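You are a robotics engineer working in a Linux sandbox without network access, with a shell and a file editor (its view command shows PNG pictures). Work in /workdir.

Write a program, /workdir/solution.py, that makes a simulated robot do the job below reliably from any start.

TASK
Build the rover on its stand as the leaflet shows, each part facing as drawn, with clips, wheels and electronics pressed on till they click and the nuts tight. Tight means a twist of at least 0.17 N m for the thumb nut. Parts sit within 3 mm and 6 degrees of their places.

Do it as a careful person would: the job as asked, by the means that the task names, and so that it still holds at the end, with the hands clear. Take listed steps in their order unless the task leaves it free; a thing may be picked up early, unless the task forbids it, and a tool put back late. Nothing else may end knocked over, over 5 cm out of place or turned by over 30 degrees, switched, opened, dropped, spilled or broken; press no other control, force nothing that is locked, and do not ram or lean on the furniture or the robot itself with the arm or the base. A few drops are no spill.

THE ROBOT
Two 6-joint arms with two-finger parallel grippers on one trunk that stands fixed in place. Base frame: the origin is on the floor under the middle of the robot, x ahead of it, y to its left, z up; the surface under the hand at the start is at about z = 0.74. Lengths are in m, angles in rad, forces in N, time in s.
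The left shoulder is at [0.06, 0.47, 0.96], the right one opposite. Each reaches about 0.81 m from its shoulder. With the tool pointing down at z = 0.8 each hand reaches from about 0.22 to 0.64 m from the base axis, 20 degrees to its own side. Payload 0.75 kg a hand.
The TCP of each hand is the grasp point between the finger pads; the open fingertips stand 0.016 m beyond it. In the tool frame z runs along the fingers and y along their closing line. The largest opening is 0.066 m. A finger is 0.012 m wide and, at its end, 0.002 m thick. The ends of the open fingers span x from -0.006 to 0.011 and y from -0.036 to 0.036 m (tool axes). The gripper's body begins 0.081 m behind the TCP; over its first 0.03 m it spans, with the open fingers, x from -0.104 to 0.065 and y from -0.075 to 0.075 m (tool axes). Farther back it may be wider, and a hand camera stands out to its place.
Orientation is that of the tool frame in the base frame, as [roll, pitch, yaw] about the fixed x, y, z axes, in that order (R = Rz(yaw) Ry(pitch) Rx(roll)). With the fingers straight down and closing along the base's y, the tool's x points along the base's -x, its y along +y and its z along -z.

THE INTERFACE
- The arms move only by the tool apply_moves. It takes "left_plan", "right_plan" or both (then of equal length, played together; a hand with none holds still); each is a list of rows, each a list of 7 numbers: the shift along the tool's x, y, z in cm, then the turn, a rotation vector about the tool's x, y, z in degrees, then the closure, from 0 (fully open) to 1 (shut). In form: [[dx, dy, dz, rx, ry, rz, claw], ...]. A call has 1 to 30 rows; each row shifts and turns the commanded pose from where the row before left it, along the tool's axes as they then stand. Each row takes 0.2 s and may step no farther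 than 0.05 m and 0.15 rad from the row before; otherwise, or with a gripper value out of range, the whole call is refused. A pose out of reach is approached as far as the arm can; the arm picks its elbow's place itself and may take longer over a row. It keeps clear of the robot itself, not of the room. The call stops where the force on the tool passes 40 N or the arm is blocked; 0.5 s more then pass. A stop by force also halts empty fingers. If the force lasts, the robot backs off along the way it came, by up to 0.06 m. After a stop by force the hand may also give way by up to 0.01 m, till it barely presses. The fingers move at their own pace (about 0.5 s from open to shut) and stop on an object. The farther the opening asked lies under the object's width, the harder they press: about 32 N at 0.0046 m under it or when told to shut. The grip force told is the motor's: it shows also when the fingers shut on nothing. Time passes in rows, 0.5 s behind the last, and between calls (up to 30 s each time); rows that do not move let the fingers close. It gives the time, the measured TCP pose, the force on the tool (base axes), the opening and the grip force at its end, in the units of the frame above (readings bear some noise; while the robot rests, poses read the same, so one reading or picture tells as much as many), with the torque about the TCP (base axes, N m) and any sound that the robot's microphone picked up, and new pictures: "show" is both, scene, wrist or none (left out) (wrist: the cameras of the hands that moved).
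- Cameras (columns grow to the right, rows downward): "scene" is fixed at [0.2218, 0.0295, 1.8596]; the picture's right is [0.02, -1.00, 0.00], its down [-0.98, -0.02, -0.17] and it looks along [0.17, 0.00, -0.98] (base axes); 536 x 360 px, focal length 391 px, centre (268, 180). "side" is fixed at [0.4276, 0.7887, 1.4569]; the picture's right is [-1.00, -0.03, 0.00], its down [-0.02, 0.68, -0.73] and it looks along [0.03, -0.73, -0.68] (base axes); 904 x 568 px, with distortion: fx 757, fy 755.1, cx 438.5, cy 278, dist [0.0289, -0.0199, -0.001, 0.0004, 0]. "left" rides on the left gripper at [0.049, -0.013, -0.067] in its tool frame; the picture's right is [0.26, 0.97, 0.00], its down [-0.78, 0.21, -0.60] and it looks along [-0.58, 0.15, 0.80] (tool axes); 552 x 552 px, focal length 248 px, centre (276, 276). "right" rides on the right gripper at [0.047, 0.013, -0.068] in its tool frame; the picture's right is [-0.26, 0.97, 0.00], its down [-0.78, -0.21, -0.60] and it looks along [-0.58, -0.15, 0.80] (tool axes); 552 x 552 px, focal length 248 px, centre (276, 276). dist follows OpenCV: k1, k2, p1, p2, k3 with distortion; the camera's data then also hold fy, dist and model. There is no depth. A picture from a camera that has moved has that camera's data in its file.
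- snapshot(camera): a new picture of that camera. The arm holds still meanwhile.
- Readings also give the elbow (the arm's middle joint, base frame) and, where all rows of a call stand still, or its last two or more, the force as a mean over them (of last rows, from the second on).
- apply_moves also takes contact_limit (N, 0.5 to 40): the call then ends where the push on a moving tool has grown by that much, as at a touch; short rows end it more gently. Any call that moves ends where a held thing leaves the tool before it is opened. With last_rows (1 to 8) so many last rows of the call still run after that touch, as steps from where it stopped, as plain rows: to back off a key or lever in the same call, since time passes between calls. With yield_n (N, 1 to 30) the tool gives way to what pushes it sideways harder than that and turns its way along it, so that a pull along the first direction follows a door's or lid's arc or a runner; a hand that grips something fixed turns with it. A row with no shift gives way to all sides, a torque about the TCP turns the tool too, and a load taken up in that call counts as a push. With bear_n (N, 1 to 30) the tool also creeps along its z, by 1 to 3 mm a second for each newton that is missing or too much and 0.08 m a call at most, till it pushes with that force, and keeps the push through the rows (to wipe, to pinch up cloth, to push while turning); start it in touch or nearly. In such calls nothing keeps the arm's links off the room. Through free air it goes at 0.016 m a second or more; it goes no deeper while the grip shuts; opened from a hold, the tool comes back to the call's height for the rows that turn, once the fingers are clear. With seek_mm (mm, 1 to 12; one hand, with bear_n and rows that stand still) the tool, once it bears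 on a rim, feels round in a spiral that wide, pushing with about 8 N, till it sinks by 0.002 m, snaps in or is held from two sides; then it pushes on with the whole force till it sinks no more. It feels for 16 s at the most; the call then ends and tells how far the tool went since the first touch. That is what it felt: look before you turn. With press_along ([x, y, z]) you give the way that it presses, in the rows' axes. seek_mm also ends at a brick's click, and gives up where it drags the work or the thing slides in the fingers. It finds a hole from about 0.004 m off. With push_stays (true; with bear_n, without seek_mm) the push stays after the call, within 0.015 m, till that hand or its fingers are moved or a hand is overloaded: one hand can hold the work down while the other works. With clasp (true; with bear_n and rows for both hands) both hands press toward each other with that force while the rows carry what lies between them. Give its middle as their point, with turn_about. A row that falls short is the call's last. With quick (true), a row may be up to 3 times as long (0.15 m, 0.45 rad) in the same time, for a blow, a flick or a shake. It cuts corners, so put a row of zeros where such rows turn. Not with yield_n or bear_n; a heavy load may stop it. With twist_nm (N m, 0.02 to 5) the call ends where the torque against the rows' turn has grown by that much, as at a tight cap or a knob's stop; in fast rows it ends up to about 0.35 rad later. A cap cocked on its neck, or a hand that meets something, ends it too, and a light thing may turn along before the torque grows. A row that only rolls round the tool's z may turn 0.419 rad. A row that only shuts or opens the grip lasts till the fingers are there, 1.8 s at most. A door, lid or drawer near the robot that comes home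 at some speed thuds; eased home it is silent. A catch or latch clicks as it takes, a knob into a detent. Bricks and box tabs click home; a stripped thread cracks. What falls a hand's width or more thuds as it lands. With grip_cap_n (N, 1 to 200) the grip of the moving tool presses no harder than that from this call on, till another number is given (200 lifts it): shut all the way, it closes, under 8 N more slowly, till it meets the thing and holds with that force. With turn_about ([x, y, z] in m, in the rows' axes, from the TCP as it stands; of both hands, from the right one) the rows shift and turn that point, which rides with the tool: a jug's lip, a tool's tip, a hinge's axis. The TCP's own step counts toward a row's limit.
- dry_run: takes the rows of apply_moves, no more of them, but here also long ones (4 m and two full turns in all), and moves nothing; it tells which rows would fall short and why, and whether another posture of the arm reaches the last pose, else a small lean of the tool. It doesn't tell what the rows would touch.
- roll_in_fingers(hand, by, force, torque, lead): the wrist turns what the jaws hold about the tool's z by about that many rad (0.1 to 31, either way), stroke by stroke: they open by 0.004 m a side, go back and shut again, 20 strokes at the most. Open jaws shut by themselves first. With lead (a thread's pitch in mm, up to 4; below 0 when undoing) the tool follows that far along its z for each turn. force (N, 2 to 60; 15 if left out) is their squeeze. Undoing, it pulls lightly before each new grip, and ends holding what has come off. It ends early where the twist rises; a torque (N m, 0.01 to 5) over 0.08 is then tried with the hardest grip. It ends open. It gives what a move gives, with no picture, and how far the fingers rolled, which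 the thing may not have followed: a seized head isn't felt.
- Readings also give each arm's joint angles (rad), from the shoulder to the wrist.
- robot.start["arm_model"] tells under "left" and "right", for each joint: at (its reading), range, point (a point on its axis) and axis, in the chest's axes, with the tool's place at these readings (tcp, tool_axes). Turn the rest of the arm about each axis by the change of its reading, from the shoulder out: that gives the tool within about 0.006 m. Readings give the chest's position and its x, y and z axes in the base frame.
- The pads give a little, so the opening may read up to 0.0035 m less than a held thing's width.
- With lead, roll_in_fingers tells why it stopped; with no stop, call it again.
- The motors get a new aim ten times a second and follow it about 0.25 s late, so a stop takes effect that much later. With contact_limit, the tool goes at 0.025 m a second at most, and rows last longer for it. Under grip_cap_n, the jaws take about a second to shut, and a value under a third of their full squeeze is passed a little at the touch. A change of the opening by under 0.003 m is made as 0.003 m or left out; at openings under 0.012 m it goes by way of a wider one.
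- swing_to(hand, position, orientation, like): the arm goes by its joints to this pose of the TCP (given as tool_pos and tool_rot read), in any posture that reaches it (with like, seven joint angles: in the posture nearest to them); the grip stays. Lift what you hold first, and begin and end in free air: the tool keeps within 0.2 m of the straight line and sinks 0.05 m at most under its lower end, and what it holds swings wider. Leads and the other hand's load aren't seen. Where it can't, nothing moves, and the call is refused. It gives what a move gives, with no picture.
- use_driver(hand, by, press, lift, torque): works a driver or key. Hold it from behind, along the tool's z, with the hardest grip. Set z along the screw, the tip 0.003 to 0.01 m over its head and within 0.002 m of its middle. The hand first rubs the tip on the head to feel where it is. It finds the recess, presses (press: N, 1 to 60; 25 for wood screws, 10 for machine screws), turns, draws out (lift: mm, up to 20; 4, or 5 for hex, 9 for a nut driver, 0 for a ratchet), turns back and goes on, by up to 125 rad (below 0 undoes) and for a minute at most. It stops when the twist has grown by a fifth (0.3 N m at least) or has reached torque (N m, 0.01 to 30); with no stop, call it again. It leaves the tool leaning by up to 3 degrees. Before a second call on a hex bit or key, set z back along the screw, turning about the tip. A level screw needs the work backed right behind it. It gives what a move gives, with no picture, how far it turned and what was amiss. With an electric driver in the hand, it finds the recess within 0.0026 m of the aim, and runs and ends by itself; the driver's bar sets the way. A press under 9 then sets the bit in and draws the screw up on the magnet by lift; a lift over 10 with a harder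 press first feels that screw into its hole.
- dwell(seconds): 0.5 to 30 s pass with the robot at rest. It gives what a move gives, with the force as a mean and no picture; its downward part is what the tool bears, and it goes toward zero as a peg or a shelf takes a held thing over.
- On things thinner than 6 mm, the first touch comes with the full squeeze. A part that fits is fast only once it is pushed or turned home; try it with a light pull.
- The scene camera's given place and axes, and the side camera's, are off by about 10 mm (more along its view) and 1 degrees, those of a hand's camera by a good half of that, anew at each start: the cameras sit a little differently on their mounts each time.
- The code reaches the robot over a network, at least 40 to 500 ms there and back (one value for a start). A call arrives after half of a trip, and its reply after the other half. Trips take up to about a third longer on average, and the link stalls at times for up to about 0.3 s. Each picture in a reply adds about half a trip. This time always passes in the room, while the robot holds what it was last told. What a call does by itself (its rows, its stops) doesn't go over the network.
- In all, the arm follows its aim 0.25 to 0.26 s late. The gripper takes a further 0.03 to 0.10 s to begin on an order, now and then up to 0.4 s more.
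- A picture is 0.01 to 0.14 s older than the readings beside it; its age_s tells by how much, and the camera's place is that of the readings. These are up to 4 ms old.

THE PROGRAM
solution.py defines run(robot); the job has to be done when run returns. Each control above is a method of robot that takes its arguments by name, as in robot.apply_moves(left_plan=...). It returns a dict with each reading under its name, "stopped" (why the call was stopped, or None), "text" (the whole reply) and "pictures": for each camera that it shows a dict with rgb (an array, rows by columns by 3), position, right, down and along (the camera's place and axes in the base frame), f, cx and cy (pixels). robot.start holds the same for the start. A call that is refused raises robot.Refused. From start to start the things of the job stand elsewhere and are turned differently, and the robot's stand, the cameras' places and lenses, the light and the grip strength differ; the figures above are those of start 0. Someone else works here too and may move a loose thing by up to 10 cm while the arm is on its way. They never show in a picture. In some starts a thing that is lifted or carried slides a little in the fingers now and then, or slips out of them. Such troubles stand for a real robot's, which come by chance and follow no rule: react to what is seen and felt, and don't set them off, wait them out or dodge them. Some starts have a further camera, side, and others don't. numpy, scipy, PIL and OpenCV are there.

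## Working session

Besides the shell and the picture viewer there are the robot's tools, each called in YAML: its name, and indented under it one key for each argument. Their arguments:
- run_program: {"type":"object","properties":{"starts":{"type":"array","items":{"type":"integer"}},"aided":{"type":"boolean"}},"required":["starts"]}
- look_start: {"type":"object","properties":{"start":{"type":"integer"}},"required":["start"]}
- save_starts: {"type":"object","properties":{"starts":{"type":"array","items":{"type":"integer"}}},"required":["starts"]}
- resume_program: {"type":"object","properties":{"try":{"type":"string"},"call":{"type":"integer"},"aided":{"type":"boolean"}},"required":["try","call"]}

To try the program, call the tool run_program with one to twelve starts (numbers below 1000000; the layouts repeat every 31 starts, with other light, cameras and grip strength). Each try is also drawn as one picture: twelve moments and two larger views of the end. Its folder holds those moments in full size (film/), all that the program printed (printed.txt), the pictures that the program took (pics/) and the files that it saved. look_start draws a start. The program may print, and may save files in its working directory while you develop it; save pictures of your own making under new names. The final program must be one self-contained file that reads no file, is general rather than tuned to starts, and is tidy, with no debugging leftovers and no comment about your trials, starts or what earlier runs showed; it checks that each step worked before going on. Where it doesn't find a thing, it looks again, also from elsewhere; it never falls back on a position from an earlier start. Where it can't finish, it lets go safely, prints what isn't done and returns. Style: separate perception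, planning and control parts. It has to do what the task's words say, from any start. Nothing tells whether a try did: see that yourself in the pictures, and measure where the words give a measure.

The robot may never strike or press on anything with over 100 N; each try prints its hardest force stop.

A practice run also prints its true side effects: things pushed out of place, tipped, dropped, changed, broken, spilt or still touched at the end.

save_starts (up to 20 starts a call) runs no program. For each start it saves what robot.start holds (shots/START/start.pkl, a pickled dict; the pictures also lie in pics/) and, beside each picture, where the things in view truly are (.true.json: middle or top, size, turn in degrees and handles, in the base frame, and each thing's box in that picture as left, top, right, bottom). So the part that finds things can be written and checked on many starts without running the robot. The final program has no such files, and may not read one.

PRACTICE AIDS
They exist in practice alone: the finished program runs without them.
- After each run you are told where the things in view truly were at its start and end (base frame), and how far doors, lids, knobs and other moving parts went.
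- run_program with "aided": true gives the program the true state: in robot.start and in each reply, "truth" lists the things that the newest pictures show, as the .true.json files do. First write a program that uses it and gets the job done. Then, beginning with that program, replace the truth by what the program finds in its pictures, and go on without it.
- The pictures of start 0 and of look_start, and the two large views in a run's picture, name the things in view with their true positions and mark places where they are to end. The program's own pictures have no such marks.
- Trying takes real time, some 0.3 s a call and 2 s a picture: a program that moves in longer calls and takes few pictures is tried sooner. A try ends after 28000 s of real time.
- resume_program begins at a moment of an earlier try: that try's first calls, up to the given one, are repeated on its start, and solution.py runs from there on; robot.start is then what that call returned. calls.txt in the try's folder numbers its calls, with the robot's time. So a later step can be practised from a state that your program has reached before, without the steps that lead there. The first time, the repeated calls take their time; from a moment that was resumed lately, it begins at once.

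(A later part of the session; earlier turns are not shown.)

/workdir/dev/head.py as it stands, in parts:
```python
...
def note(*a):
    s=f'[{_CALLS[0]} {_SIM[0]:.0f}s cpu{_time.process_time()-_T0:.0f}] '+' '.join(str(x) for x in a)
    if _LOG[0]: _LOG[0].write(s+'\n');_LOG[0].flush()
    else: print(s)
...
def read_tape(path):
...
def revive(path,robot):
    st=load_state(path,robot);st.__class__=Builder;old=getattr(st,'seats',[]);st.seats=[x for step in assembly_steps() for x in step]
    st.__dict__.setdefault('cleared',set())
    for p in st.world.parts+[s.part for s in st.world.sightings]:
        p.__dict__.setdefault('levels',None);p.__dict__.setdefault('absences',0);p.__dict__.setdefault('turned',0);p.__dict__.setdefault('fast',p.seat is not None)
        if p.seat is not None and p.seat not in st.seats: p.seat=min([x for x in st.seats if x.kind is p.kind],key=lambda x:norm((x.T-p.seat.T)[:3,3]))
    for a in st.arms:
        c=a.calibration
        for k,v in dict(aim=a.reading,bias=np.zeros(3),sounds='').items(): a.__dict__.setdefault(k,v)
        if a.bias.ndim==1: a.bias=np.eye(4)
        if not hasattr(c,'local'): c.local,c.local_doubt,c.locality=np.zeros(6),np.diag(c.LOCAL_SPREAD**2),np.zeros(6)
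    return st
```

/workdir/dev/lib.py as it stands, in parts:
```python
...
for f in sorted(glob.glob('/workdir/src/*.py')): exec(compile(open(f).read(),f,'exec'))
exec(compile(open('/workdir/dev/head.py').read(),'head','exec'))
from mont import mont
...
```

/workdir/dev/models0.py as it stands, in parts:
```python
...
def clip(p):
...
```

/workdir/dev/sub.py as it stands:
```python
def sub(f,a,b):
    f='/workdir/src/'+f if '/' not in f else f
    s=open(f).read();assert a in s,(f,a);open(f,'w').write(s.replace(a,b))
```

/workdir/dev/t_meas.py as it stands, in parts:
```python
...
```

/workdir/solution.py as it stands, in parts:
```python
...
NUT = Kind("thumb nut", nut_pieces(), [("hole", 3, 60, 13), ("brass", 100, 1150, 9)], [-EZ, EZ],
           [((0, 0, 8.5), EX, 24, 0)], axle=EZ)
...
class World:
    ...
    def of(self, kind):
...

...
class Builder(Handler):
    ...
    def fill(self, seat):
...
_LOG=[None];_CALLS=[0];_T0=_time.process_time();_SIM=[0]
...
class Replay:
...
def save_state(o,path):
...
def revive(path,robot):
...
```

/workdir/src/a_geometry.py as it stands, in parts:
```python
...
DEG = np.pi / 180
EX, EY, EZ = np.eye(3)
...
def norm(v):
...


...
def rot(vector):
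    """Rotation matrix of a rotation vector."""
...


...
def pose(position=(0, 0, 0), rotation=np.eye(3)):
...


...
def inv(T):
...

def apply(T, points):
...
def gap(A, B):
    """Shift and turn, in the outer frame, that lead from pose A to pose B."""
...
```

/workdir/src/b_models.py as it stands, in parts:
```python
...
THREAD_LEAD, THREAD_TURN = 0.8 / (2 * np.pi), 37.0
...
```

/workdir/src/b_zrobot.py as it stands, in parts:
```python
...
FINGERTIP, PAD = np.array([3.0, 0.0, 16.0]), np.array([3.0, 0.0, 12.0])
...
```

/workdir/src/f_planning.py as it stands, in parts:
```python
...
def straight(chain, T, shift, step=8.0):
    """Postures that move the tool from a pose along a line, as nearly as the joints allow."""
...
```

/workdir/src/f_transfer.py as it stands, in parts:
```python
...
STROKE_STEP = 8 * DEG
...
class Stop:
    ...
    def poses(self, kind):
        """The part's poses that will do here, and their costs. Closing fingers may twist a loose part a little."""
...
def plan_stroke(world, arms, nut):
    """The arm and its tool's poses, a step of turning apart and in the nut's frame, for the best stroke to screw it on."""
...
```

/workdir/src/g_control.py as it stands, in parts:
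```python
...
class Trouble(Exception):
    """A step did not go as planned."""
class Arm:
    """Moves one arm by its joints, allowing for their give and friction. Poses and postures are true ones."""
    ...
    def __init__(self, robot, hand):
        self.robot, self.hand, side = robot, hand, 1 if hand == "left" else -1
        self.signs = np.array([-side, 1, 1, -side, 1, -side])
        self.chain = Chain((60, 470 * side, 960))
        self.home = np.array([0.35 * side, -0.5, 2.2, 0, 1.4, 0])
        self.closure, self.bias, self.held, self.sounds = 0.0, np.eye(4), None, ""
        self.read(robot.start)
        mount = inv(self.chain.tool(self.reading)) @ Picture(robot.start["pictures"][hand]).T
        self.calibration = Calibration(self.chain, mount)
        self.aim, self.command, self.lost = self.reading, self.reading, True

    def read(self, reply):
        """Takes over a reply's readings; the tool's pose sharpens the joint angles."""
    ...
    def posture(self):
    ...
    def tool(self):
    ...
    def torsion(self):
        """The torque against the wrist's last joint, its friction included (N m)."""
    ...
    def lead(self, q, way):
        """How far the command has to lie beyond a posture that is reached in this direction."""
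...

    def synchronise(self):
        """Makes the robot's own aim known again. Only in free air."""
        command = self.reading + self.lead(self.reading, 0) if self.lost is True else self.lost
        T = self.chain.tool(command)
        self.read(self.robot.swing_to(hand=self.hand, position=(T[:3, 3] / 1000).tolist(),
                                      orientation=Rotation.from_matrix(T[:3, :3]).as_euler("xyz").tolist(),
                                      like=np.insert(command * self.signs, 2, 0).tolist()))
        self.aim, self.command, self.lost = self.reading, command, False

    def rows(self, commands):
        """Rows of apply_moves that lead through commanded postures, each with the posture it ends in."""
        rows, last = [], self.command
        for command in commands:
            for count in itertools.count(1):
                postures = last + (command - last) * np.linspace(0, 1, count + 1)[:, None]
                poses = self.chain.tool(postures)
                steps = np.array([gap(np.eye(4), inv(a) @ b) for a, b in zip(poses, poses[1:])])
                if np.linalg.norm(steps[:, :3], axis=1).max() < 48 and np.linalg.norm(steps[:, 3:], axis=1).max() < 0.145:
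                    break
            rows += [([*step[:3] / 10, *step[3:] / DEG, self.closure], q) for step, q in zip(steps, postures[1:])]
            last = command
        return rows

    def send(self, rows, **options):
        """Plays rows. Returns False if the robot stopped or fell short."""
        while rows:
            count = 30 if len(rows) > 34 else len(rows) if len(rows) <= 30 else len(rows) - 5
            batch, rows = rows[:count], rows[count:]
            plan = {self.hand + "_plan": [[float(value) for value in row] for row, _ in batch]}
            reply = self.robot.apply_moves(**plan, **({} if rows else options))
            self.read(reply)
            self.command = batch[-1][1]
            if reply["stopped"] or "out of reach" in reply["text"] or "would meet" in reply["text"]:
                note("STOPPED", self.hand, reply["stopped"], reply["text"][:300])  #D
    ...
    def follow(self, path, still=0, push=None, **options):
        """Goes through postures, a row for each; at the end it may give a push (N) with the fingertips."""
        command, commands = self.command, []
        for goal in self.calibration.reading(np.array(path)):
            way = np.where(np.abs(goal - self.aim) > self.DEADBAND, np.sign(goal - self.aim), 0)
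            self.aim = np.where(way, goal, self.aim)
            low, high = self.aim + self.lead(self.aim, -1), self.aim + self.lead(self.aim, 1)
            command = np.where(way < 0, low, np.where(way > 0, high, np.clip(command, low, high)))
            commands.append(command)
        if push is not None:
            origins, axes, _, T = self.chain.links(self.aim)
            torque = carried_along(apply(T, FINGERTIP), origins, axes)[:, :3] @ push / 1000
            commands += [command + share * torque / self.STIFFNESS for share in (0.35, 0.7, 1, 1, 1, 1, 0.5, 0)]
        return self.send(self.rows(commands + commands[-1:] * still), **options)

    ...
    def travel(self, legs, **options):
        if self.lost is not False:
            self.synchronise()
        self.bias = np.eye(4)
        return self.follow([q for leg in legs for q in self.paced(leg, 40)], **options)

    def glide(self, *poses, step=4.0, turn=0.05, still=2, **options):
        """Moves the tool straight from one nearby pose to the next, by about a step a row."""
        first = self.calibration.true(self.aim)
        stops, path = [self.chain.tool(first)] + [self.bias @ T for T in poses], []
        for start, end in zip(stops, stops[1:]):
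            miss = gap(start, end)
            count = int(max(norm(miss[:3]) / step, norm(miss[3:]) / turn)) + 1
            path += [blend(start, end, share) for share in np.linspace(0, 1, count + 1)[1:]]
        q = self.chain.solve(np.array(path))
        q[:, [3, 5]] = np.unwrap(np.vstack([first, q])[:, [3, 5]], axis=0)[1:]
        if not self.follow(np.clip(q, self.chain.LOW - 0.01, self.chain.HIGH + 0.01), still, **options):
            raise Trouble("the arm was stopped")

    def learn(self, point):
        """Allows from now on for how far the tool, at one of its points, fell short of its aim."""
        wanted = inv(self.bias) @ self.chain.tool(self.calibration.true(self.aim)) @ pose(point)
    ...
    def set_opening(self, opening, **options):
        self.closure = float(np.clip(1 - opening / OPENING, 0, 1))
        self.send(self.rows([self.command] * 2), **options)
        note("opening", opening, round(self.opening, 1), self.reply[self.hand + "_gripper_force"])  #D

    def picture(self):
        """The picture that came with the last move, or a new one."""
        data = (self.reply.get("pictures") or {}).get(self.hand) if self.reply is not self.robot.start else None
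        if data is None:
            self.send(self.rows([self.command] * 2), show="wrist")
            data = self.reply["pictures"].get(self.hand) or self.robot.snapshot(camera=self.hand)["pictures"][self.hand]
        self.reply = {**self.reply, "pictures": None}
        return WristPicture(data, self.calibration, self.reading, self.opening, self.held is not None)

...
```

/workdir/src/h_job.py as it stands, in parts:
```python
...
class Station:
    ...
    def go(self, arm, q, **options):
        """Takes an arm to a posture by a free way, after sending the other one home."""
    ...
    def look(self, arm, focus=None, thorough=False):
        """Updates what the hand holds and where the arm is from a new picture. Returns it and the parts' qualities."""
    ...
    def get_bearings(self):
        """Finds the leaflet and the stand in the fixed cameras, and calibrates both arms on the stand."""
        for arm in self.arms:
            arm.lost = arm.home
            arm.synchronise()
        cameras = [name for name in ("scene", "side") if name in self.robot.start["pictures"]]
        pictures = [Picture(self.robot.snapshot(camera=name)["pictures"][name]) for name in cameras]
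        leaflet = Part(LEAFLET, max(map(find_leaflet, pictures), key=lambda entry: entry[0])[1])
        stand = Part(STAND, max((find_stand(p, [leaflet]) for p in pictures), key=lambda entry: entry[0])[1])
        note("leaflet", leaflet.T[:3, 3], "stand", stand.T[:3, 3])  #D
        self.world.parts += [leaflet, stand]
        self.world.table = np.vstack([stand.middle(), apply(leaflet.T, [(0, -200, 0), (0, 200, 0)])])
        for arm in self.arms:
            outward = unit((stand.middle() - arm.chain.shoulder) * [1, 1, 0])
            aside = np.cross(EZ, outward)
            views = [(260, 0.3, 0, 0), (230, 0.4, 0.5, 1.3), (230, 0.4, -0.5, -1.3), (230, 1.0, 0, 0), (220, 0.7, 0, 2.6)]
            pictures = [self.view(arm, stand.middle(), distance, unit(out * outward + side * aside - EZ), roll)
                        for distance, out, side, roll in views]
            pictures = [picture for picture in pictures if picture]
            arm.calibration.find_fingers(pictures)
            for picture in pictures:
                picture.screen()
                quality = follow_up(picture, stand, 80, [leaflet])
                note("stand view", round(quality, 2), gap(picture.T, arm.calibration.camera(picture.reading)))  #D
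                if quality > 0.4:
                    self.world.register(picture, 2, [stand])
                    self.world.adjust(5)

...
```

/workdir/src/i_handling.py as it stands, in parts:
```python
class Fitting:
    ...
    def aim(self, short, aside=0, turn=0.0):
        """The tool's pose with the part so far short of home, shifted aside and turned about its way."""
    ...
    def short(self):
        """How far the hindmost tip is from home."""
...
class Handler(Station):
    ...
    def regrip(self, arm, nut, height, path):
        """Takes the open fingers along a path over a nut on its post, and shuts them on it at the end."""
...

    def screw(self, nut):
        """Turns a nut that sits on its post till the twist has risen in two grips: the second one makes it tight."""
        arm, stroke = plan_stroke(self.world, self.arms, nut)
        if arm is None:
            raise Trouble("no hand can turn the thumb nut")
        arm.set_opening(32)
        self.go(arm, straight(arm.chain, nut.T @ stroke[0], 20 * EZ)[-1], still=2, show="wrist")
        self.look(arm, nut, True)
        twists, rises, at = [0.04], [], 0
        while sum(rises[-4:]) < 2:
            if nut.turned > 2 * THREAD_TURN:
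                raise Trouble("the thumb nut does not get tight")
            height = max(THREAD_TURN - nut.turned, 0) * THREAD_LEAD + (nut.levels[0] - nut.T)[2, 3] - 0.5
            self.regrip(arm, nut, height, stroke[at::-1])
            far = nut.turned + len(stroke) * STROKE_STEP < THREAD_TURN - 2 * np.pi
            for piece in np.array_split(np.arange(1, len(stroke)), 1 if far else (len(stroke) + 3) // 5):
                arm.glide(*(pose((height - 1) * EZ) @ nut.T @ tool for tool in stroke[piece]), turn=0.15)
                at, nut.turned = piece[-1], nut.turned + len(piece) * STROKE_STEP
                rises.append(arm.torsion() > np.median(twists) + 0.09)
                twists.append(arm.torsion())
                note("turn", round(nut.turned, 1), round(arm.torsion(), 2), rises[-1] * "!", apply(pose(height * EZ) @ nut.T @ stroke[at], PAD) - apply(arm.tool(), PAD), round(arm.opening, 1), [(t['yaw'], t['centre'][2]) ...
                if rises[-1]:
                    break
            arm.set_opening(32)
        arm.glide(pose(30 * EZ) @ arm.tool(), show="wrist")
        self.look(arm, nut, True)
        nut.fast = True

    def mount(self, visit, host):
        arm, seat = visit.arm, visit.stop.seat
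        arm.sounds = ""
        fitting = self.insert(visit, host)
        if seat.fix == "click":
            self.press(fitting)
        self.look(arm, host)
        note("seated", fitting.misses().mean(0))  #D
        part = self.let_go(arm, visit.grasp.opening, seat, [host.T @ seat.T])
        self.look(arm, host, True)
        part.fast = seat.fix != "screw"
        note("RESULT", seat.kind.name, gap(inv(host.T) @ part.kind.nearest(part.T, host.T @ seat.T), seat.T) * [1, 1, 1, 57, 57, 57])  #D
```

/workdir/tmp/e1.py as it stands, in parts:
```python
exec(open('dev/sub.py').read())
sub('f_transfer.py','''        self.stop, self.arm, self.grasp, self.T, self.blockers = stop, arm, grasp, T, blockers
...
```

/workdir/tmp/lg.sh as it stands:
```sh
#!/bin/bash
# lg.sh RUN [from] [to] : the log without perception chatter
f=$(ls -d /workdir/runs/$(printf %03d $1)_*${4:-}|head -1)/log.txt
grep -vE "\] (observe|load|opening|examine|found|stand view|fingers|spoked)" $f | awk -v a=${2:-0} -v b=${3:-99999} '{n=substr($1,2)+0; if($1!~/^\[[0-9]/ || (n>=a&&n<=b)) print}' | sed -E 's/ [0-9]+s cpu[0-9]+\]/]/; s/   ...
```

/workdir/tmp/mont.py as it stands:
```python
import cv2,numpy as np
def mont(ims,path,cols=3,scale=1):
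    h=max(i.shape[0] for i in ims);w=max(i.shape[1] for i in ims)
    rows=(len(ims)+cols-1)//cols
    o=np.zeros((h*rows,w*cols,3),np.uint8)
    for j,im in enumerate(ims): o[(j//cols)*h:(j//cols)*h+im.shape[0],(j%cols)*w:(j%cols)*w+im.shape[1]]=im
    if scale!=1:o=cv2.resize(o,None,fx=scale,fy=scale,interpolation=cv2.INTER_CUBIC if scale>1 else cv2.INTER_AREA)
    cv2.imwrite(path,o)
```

```bash
cd /workdir
python3 - <<'E'
exec(open('dev/sub.py').read())
sub('src/g_control.py','''        self.aim, self.command, self.lost = self.reading, self.reading, True

    def read(''','''        self.restart(self.reading, True)

    def restart(self, command, lost):
        """Takes a posture for the robot's own aim. lost: whether that is only a guess."""
        self.aim, self.command, self.told, self.lost = self.reading, command, self.chain.tool(command), lost

    def read(''')
sub('src/g_control.py','''    def synchronise(self):
        """Makes the robot's own aim known again. Only in free air."""
        command = self.reading + self.lead(self.reading, 0) if self.lost is True else self.lost
''','''    def swing(self, command):
        """Sets the robot's own aim outright. Only in free air."""
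''')
sub('src/g_control.py','''        self.aim, self.command, self.lost = self.reading, command, False

    def rows(self, commands):
        """Rows of apply_moves that lead through commanded postures, each with the posture it ends in."""
        rows, last = [], self.command
''','''        self.restart(command, False)

    def spaced(self, commands):
        """Commanded postures, with more between them where a row would be too long."""
        spaced, last = [], self.command
''')
sub('src/g_control.py','''            rows += [([*step[:3] / 10, *step[3:] / DEG, self.closure], q) for step, q in zip(steps, postures[1:])]
            last = command
        return rows

    def send(self, rows, **options):
        """Plays rows. Returns False if the robot stopped or fell short."""
        while rows:
            count = 30 if len(rows) > 34 else len(rows) if len(rows) <= 30 else len(rows) - 5
            batch, rows = rows[:count], rows[count:]
            plan = {self.hand + "_plan": [[float(value) for value in row] for row, _ in batch]}
            reply = self.robot.apply_moves(**plan, **({} if rows else options))
            self.read(reply)
            self.command = batch[-1][1]
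''','''            spaced, last = spaced + list(postures[1:]), command
        return spaced

    def row(self, command):
        """The next row, toward a commanded posture. Rows count to two decimals; the rest goes into later ones."""
        step = gap(np.eye(4), inv(self.told) @ self.chain.tool(command))
        shift, turn = np.round(step[:3] / 10, 2), np.round(step[3:] / DEG, 2)
        self.command, self.told = command, self.told @ pose(shift * 10, rot(turn * DEG))
        return [float(value) for value in (*shift, *turn, self.closure)]

    def send(self, commands, **options):
        """Plays commanded postures. Returns False if the robot stopped or fell short."""
        commands = self.spaced(commands)
        while commands:
            count = 30 if len(commands) > 34 else len(commands) if len(commands) <= 30 else len(commands) - 5
            rows, commands = [self.row(command) for command in commands[:count]], commands[count:]
            reply = self.robot.apply_moves(**{self.hand + "_plan": rows}, **({} if commands else options))
            self.read(reply)
''')
sub('src/g_control.py','''                self.aim, self.command, self.lost = self.reading, self.reading, True
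                return False''','''                self.restart(self.reading, True)
                return False''')
sub('src/g_control.py','self.send(self.rows(commands + commands[-1:] * still), **options)','self.send(commands + commands[-1:] * still, **options)')
sub('src/g_control.py','''        if self.lost is not False:
            self.synchronise()
''','''        if self.lost:
            self.swing(self.reading + self.lead(self.reading, 0))
''')
sub('src/g_control.py','''        self.send(self.rows([self.command] * 2), **options)''','''        self.send([self.command] * 2, **options)''')
sub('src/g_control.py','''            self.send(self.rows([self.command] * 2), show="wrist")''','''            self.send([self.command] * 2, show="wrist")''')
sub('src/h_job.py','''            arm.lost = arm.home
            arm.synchronise()
''','''            arm.swing(arm.home)
''')
sub('src/i_handling.py','rises[-1] * "!"','int(rises[-1]) * "!"')
sub('dev/head.py',"        if a.bias.ndim==1:","        if not hasattr(a,'told'): a.restart(a.command,True)\n        if a.bias.ndim==1:")
E
grep -n "rows(\|synchronise" src/*.py dev/*.py | head; ./res.py 30:608:15
```

```text
src/c_vision.py:273:    def rows(self, outline, spread):
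src/c_vision.py:283:    def tie_rows(self, tie):
src/c_vision.py:291:        blocks = [self.rows(o, spread) for o in self.outlines if len(o.index)] + [self.tie_rows(t) for t in self.ties]
dev/shapefit.py:68:                A,r=F.rows(o,s);A2,r2=F.tie_rows(tie)
dev/x6.py:5:        for a in arms: a.lost=a.home;a.synchronise()
030_start23 608 1509.0
```

resume_program:
  try: "030_start23"
  call: 608
  aided: true

```text
start 23: the program ran to its end; ended at 1969 s after 222 calls; force stops 0; side effects: none; picture: runs/035_start23/film.png
truly, at the start (base frame, m): rover chassis middle [0.357, 0.157, 0.784], turned -92.0 degrees; upper deck middle [0.465, -0.215, 0.767], turned 112.0 degrees; rover battery middle [0.28, -0.018, 0.75], turned 21.0 degrees; rover motor middle [0.238, 0.063, 0.751], turned 23.0 degrees; rover motor middle [0.25, -0.149, 0.751], turned 148.0 degrees; tall spacer middle [0.612, 0.25, 0.761], turned -140.0 degrees; tall spacer middle [0.487, 0.151, 0.761], turned -4.0 degrees; tall spacer middle [0.547, 0.078, 0.761], turned 103.0 degrees; tall spacer middle [0.33, 0.336, 0.761], turned 149.0 degrees; rover wheel middle [0.258, 0.294, 0.776], turned -171.0 degrees; motor clip middle [0.335, 0.048, 0.748], turned -112.0 degrees; rover wheel middle [0.267, -0.266, 0.776], turned 30.0 degrees; motor clip middle [0.235, -0.394, 0.748], turned 174.0 degrees; thumb nut middle [0.568, -0.437, 0.746], turned -140.0 degrees; thumb nut middle [0.614, -0.351, 0.746], turned 77.0 degrees; thumb nut middle [0.457, -0.41, 0.746], turned 39.0 degrees
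truly, at the end (base frame, m): rover chassis middle [0.425, -0.05, 0.804], turned -91.0 degrees; upper deck middle [0.425, -0.05, 0.842], turned -91.0 degrees; rover battery middle [0.387, -0.049, 0.794], turned 89.0 degrees; rover motor middle [0.451, -0.097, 0.795], turned 96.0 degrees; tall spacer middle [0.353, -0.086, 0.805], turned 107.0 degrees; tall spacer middle [0.498, -0.094, 0.805], turned 105.0 degrees; rover wheel middle [0.475, 0.017, 0.794], turned 173.0 degrees; rover wheel middle [0.474, -0.118, 0.795], turned -1.0 degrees; motor clip middle [0.447, -0.088, 0.802], turned 89.0 degrees; thumb nut middle [0.568, -0.437, 0.746], turned -140.0 degrees; thumb nut middle [0.499, -0.008, 0.836], turned 103.0 degrees; thumb nut middle [0.457, -0.41, 0.746], turned 39.0 degrees; thumb nut middle [0.498, -0.094, 0.836], turned -148.0 degrees; control board middle [0.41, -0.538, 0.746], turned 116.0 degrees; signal beacon middle [0.317, -0.382, 0.751], turned -110.0 degrees; range sensor middle [0.528, -0.491, 0.748], turned 14.0 degrees
```

```bash
cd /workdir && tmp/lg.sh 35 | sed -E 's/, \(-148.0, 0.836\)//; s/\(-148.0, 0.836\), //' | awk '/regrip/{r=$0; sub(/.*regrip/,"",r); next} /turn /{print $0 " |" r; r=""; next} {print}' | cut -c1-150
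```

```text
[608] plan thumb nut 4.0 | r w24 [ 617. -351. 740.] tilt 20 | r w24 [501. -7. 830.] tilt 20 
[611] pinpoint thumb nut 0.83 0.4
[615] at grasp [-0.11 0.3 -0.58]
[616] settle 0.58 [ 0.63 -0.36 0.38 -1.51 0.27 3.81] pinch at [ 2.43 -0.16 12.69]
[623] before [ -0.45 -0.69 -20.67] [-0.04 0.17 -0.19]
[624] probe [0. 0. 0.] 0.0 [ 0.2 0.21 -9.6 ] [9.6] [0. 0.14 2.2 ]
[625] advance [ 0.1 0.28 -3.93] [3.93] [-0.29 -0.13 3.78]
[626] seated [ 0.15 0.25 -3.93]
[629] RESULT thumb nut [-0.2 -0.32 -1.5 0.14 -0.05 0. ]
[629] checkpoint 14
[629] stroke 1.27 ('right', 10, 20)
[636] turn 1.3 0.02 [-0.76 0.76 -1.14] 22.4 [(86.0, 0.841)] | [-0.27 -0.2 -0.44]
[642] turn 2.5 0.02 [-1. 0.52 0. ] 22.7 [(15.0, 0.841), (-148.0, 0.837)] | [0.31 0.73 0.2 ]
[648] turn 3.8 0.02 [-1.21 1.02 -0.4 ] 22.6 [(-58.0, 0.841)] | [ 0.61 -0.01 -0.26]
[654] turn 5.0 0.0 [-1.28 1.05 0.82] 22.4 [(-130.0, 0.841)] | [-0.45 -0.06 0.88]
[660] turn 6.3 0.02 [-0.8 0.1 -2.27] 22.7 [(156.0, 0.84), (-147.0, 0.837)] | [-0.78 0.6 -2.11]
[666] turn 7.5 0.05 [-0.82 0.06 -1.81] 22.4 [(84.0, 0.84), (-147.0, 0.837)] | [ 0.59 -0.03 -1.58]
[672] turn 8.8 -0.02 [0.52 0.44 2.59] 22.7 [(12.0, 0.84), (-147.0, 0.836)] | [0.54 0.5 1.52]
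[678] turn 10.1 0.06 [-0.64 0.08 -1.59] 22.4 [(-63.0, 0.84), (-147.0, 0.836)] | [-0.82 0.51 -1.23]
[684] turn 11.3 0.0 [0.1 0.3 1.47] 22.7 [(-133.0, 0.84), (-147.0, 0.836)] | [0.76 0.4 2.24]
[690] turn 12.6 -0.01 [-0.93 0.2 -1.22] 22.7 [(154.0, 0.84), (-147.0, 0.836)] | [ 0.23 -0.18 -1.14]
[696] turn 13.8 -0.04 [0.64 0.33 1.28] 22.4 [(82.0, 0.839), (-147.0, 0.836)] | [0.54 1.22 1.71]
[702] turn 15.1 0.01 [-0.37 -0.51 -1.36] 22.9 [(10.0, 0.839), (-147.0, 0.837)] | [ 0.53 0.19 -1.26]
[708] turn 16.3 -0.02 [-0.96 0.01 -1.79] 22.4 [(-63.0, 0.839), (-147.0, 0.836)] | [ 0.13 -0.54 -1.78]
[714] turn 17.6 -0.03 [0.67 0.36 2.42] 22.7 [(-135.0, 0.839), (-147.0, 0.837)] | [0.23 1.3 2.91]
[720] turn 18.8 0.07 [-2.08 0.49 -1.75] 22.5 [(150.0, 0.839), (-147.0, 0.836)] | [-0.63 -1.18 -2.04]
[726] turn 20.1 -0.02 [-0.1 -0.04 -0.6 ] 22.5 [(81.0, 0.839), (-147.0, 0.836)] | [ 0.48 0.45 -0.56]
[732] turn 21.4 -0.04 [-0.64 0.02 -0.44] 22.7 [(6.0, 0.838), (-147.0, 0.837)] | [-0.17 0.16 -0.52]
[738] turn 22.6 0.05 [-0.59 0.36 1.61] 22.4 [(-65.0, 0.838), (-147.0, 0.836)] | [1.43 0.01 1.88]
[744] turn 23.9 -0.06 [-0.67 0.67 0.97] 22.7 [(-138.0, 0.838)] | [ 0.32 -0.25 0.67]
[750] turn 25.1 0.01 [0.02 0.05 1.94] 22.4 [(148.0, 0.838), (-147.0, 0.837)] | [0. 1.17 1.12]
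[756] turn 26.4 -0.01 [ 0.18 -0.03 1.77] 22.6 [(77.0, 0.838), (-147.0, 0.836)] | [0.49 0.53 1.71]
[762] turn 27.6 -0.0 [-0.29 0.58 1.87] 22.7 [(4.0, 0.838), (-147.0, 0.836)] | [ 0.29 -0.09 1.6 ]
[768] turn 28.9 -0.05 [ 0.05 -0.21 1.16] 22.4 [(-68.0, 0.837), (-147.0, 0.837)] | [0.8 0.66 1.09]
[774] turn 30.2 0.0 [ 0.55 -0.18 1.58] 22.9 [(-140.0, 0.837), (-147.0, 0.837)] | [0.69 0.17 1.35]
[780] turn 30.9 -0.01 [-0.14 -0.44 -0.44] 22.4 [(179.0, 0.837), (-147.0, 0.836)] | [ 0.38 -0.44 -0.4 ]
[781] turn 31.4 -0.03 [-0.58 0.68 -0.18] 22.4 [(147.0, 0.837), (-147.0, 0.837)] |
[787] turn 32.1 -0.06 [-0.88 -0.2 -0.32] 22.7 [(107.0, 0.837), (-148.0, 0.837)] | [-0.57 0.44 -1.06]
[788] turn 32.7 0.04 [-0.73 0.25 -0.16] 22.7 [(75.0, 0.837), (-148.0, 0.837)] |
[794] turn 33.4 -0.01 [0.12 0.57 1.12] 22.7 [(34.0, 0.837), (-148.0, 0.837)] | [-0.32 0.1 0.37]
[795] turn 33.9 -0.01 [-0.05 0.83 1.32] 22.7 [(2.0, 0.837)] |
[801] turn 34.6 -0.11 [0.35 0.19 2.6 ] 22.5 [(-37.0, 0.837), (-147.0, 0.836)] | [0.82 0.78 2.22]
[802] turn 35.2 -0.09 [0.51 0.32 2.6 ] 22.4 [(-68.0, 0.837), (-147.0, 0.836)] |
[808] turn 35.9 -0.03 [ 0.78 -0.45 1.88] 22.9 [(-108.0, 0.837), (-147.0, 0.837)] | [0.81 0.42 1.73]
[809] turn 36.4 -0.04 [ 0.3 -0.03 1.88] 22.9 [(-140.0, 0.837), (-147.0, 0.836)] |
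[815] turn 37.1 -0.03 [-0.54 -0.75 -3.74] 22.4 [(178.0, 0.836), (-147.0, 0.837)] | [-0.17 -0.51 -4.3 ]
[816] turn 37.7 0.05 [-0.82 0.27 -3.73] 22.4 [(146.0, 0.836), (-147.0, 0.836)] |
[822] turn 38.4 0.12 ! [-0.01 0.62 1.34] 22.4 [(117.0, 0.837), (-148.0, 0.837)] | [ 0.59 -0.25 1.82]
[828] turn 39.1 0.09 ! [-1.66 -0.56 -1.95] 22.9 [(103.0, 0.836)] | [-0.49 -1.35 -2.41]
[830] checkpoint 15
```

```bash
cd /workdir && cat > dev/mkstate.py <<'E'
# mkstate.py RUN SRCSTATE CALL SEAT[,SEAT] : replays a run with its own code up to a call and saves the state there
import sys,glob
run=glob.glob('/workdir/runs/%03d_*'%int(sys.argv[1].split('_')[0])+(sys.argv[1].split('_')[1] if '_' in sys.argv[1] else ''))[0]
exec(compile(open(run+'/solution.py').read(),'sol','exec'))
_LOG[0]=None;note=lambda *a:None
src,call=sys.argv[2],int(sys.argv[3]);c0=int(src.split('state')[-1][:-4])
rb=Replay(run,c0);rb.tape=[t for t in rb.tape if t[0]<=call];st=revive(src,rb)
try:
    for k in sys.argv[4].split(','): st.fill(st.seats[int(k)])
except Replay.End: pass
for a in st.arms: a.reply={**a.reply,'pictures':None}
save_state(st,f'{run}/state{call}.pkl');print('saved',_CALLS[0])
E
python3 dev/mkstate.py 35 runs/035_start23/state629.pkl 803 14
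python3 - <<'E'
exec(open('/workdir/dev/lib.py').read())
st=revive('runs/035_start23/state803.pkl',None);print([(p.turned,p.fast) for p in st.world.of(NUT)],st.arms[1].opening,st.arms[1].closure,gap(st.arms[1].told,st.arms[1].chain.tool(st.arms[1].command)))
E
```

```text
Traceback (most recent call last):
  File "/workdir/dev/mkstate.py", line 7, in <module>
    rb=Replay(run,c0);rb.tape=[t for t in rb.tape if t[0]<=call];st=revive(src,rb)
  File "sol", line 2550, in __init__
TypeError: unsupported operand type(s) for +: 'function' and 'str'
Traceback (most recent call last):
  File "<stdin>", line 2, in <module>
  File "head", line 78, in revive
  File "head", line 68, in load_state
FileNotFoundError: [Errno 2] No such file or directory: 'runs/035_start23/state803.pkl'
```

```bash
cd /workdir && sed -i 's/\brun=glob/RD=glob/; s/open(run+/open(RD+/; s/Replay(run,/Replay(RD,/; s/{run}/{RD}/; s/^for a in st.arms: a.reply=/for a in st.arms: a.restart(a.reading,True);a.reply=/' dev/mkstate.py && python3 dev/mkstate.py 35 runs/035_start23/state629.pkl 803 14
python3 - <<'E'
exec(open('dev/sub.py').read())
sub('src/g_control.py','''    def glide(self, *poses, step=4.0, turn=0.05, still=2, **options):
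        """Moves the tool straight from one nearby pose to the next, by about a step a row."""
''','''    def glide(self, *poses, step=4.0, turn=0.05, still=2, **options):
        """Moves the tool straight from one nearby pose to the next, by about a step a row."""
        if not self.follow(self.line(poses, step, turn), still, **options):
            raise Trouble("the arm was stopped")

    def wind(self, poses, twist_nm):
        """Turns the tool through nearby poses. Returns whether the twist rose by so much that it ended there."""
        if self.follow(self.line(poses, 4.0, 0.15), twist_nm=twist_nm):
            return False
        if "twist" not in str(self.reply["stopped"]):
            raise Trouble("the arm was stopped")
        return True

    def line(self, poses, step, turn):
''')
sub('src/g_control.py','''        if not self.follow(np.clip(q, self.chain.LOW - 0.01, self.chain.HIGH + 0.01), still, **options):
            raise Trouble("the arm was stopped")
''','''        return np.clip(q, self.chain.LOW - 0.01, self.chain.HIGH + 0.01)
''')
s=open('src/i_handling.py').read()
a=s.index('    def screw(');b=s.index('    def mount(')
s=s[:a]+'''    def screw(self, nut):
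        """Turns a nut that sits on its post till the twist has ended two strokes in a row."""
        arm, stroke = plan_stroke(self.world, self.arms, nut)
        if arm is None:
            raise Trouble("no hand can turn the thumb nut")
        arm.set_opening(32)
        self.go(arm, straight(arm.chain, nut.T @ stroke[0], 20 * EZ)[-1], still=2, show="wrist")
        self.look(arm, nut, True)
        stalls, at = 0, 0
        while stalls < 3:
            if nut.turned > 2 * THREAD_TURN:
                raise Trouble("the thumb nut does not get tight")
            height = max(THREAD_TURN - nut.turned, 0) * THREAD_LEAD + (nut.levels[0] - nut.T)[2, 3] - 0.5
            self.regrip(arm, nut, height, stroke[at::-1])
            stalled = arm.wind(pose((height - 1) * EZ) @ nut.T @ stroke[1:], 0.2)
            at = min(range(len(stroke)), key=lambda k: norm(gap(nut.T @ stroke[k], arm.tool())[3:]))
            stalls, nut.turned = (stalls + 1) * stalled, nut.turned + at * STROKE_STEP
            note("turn", round(nut.turned, 1), round(arm.torsion(), 2), stalls, at, apply(pose(height * EZ) @ nut.T @ stroke[at], PAD) - apply(arm.tool(), PAD), round(arm.opening, 1), [(t['yaw'], t['centre'][2]) for t in arm.reply.get('truth', []) if 'nut' in t['name'] and norm(t['centre'][:2] - nut.T[:2, 3] / 1000) < 0.02])  #D
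            arm.set_opening(32)
            if nut.turned > 44: break  #D
        arm.glide(pose(30 * EZ) @ arm.tool(), show="wrist")
        self.look(arm, nut, True)
        nut.fast = True

'''+s[b:]
open('src/i_handling.py','w').write(s)
E
./res.py 35:803:14,14
```

```text
saved 803
035_start23 803 1916.0
```

resume_program:
  try: "035_start23"
  call: 803
  aided: true

```text
start 23: the program ran to its end; ended at 1972 s after 25 calls; force stops 1, the hardest at 40 N; side effects: rover nut is still touched; picture: runs/036_start23/film.png
truly, at the start (base frame, m): rover chassis middle [0.357, 0.157, 0.784], turned -92.0 degrees; upper deck middle [0.465, -0.215, 0.767], turned 112.0 degrees; rover battery middle [0.28, -0.018, 0.75], turned 21.0 degrees; rover motor middle [0.238, 0.063, 0.751], turned 23.0 degrees; rover motor middle [0.25, -0.149, 0.751], turned 148.0 degrees; tall spacer middle [0.612, 0.25, 0.761], turned -140.0 degrees; tall spacer middle [0.487, 0.151, 0.761], turned -4.0 degrees; tall spacer middle [0.547, 0.078, 0.761], turned 103.0 degrees; tall spacer middle [0.33, 0.336, 0.761], turned 149.0 degrees; rover wheel middle [0.258, 0.294, 0.776], turned -171.0 degrees; motor clip middle [0.335, 0.048, 0.748], turned -112.0 degrees; rover wheel middle [0.267, -0.266, 0.776], turned 30.0 degrees; motor clip middle [0.235, -0.394, 0.748], turned 174.0 degrees; thumb nut middle [0.568, -0.437, 0.746], turned -140.0 degrees; thumb nut middle [0.614, -0.351, 0.746], turned 77.0 degrees; thumb nut middle [0.457, -0.41, 0.746], turned 39.0 degrees
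truly, at the end (base frame, m): rover chassis middle [0.423, -0.047, 0.811], turned -90.0 degrees; upper deck middle [0.421, -0.042, 0.848], turned -90.0 degrees; rover battery middle [0.386, -0.048, 0.798], turned 90.0 degrees; rover motor middle [0.449, -0.001, 0.797], turned 111.0 degrees; rover motor middle [0.45, -0.095, 0.809], turned -64.0 degrees; tall spacer middle [0.351, -0.085, 0.812], turned 109.0 degrees; tall spacer middle [0.496, -0.089, 0.821], turned 107.0 degrees; rover wheel middle [0.472, 0.02, 0.795], turned 158.0 degrees; rover wheel middle [0.473, -0.115, 0.813], turned -20.0 degrees; motor clip middle [0.446, -0.085, 0.815], turned 90.0 degrees; thumb nut middle [0.568, -0.437, 0.746], turned -140.0 degrees; thumb nut middle [0.494, 0.001, 0.841], turned 107.0 degrees; thumb nut middle [0.457, -0.41, 0.746], turned 39.0 degrees; thumb nut middle [0.494, -0.085, 0.852], turned -147.0 degrees; control board middle [0.41, -0.538, 0.746], turned 116.0 degrees; signal beacon middle [0.317, -0.382, 0.751], turned -110.0 degrees
thumb nut: the arm was stopped
thumb nut: the arm was stopped on its way
```

```bash
cd /workdir && tmp/lg.sh 36 | cut -c1-330; python3 - <<'E'
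exec(open('/workdir/dev/lib.py').read())
for n,name,k,r in read_tape('runs/036_start23/tape.pkl'):
    if n>=811 and name!='start': print(n,name,len(k.get('right_plan',[])),r['right_tool_pos'],r['right_joint angles'][-1],r['right_width'],r['right_torque'],r['stopped'])
E
```

```text
[803] stroke 1.21 ('left', 11, 30)
[811] regrip [-0.04 0.99 -1.53]
[813] turn 36.6 -0.06 0 10 [-0.07 0.25 -1. ] 22.5 [(-147.0, 0.837)]
[817] regrip [ 0.82 -1.45 2.04]
[819] turn 38.0 0.01 0 10 [-0.7 -0.39 1.91] 22.5 [(133.0, 0.836)]
[823] regrip [-0.36 -0.14 0.92]
[825] STOPPED left stopped in row 8 (left hand): the torque grew by the amount asked; the commanded pose is now the measured one time_s: 1967.0
left_tool_pos: [0.4991, -0.0022, 0.8474]
left_tool_rot: [-3.091, 0.506, 2.152]
left_ft_force: [4.6, -4.2, 4.5]
left_torque: [0.04, 0.17, -0.21]
left_width: 0.0224
left_gripper_force: 30.0
left_joint angles: [0.773, 0.857, 0.0, 1.019, 0.216, 0.792, -0.346]
left_elbow: [0.25, 0.284, 1.1
[825] TROUBLE the arm was stopped
[825] checkpoint 14
[825] stroke 1.37 ('right', 9, 25)
[828] STOPPED left stopped in row 6 (left hand): the force on the tool passed its limit at 40 N (the readings are from after the stop); the commanded pose is now the measured one time_s: 1971.6
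left_tool_pos: [0.4937, 0.0071, 0.8535]
left_tool_rot: [-3.077, 0.434, 2.168]
left_ft_force: [-9.3, 8.9, -2.4]
left_torque: [0.22, 0.14, 0.16]
left_width: 0.0225
left_gripper_force: 29.8
left_joint angles: [0.771, 0.85, 0.0, 0.986, 0.19, 0.901, -0.307]
left_elbow: [0.2499, 0.2851, 1.1
[828] TROUBLE the arm was stopped on its way
[828] checkpoint 14
811 apply_moves 0 [0.2579, -0.5398, 1.0124] -0.089 0.0324 [-0.07, -0.08, -0.01] None
812 apply_moves 0 [0.2578, -0.5398, 1.0124] -0.089 0.0324 [-0.04, -0.04, 0.01] None
813 apply_moves 0 [0.2574, -0.5395, 1.0123] -0.089 0.0324 [-0.05, -0.05, 0.0] None
814 apply_moves 0 [0.2574, -0.5395, 1.0123] -0.089 0.0324 [-0.08, -0.01, 0.01] None
815 apply_moves 0 [0.2572, -0.5395, 1.0123] -0.089 0.0324 [-0.03, -0.04, 0.01] None
816 apply_moves 0 [0.2572, -0.5395, 1.0123] -0.089 0.0324 [-0.05, 0.0, -0.05] None
817 apply_moves 0 [0.2571, -0.5395, 1.0123] -0.089 0.0324 [-0.08, -0.03, -0.04] None
818 apply_moves 0 [0.2571, -0.5394, 1.0123] -0.089 0.0324 [-0.05, 0.0, -0.04] None
819 apply_moves 0 [0.257, -0.5394, 1.0123] -0.089 0.0324 [-0.02, -0.05, -0.02] None
820 apply_moves 0 [0.257, -0.5394, 1.0123] -0.089 0.0324 [-0.01, 0.01, 0.02] None
821 apply_moves 0 [0.2569, -0.5394, 1.0123] -0.089 0.0324 [-0.04, 0.01, -0.01] None
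822 apply_moves 0 [0.2569, -0.5394, 1.0123] -0.089 0.0324 [0.0, -0.02, -0.01] None
823 apply_moves 0 [0.2569, -0.5394, 1.0124] -0.089 0.0324 [-0.03, 0.02, 0.02] None
824 apply_moves 0 [0.2569, -0.5394, 1.0124] -0.089 0.0324 [-0.01, -0.02, -0.02] None
825 apply_moves 0 [0.2569, -0.5394, 1.0124] -0.089 0.0324 [-0.05, 0.03, -0.03] stopped in row 8 (left hand): the torque grew by the amount asked; the commanded pose is now the measured one
826 apply_moves 2 [0.2566, -0.5395, 1.0125] -0.091 0.0324 [-0.02, 0.0, 0.01] None
827 swing_to 0 [0.2566, -0.5395, 1.0125] -0.091 0.0324 [-0.04, -0.01, 0.01] None
828 apply_moves 0 [0.2566, -0.5395, 1.0125] -0.091 0.0324 [-0.01, 0.01, 0.02] stopped in row 6 (left hand): the force on the tool passed its limit at 40 N (the readings are from after the stop); the commanded pose is now the measured one
```

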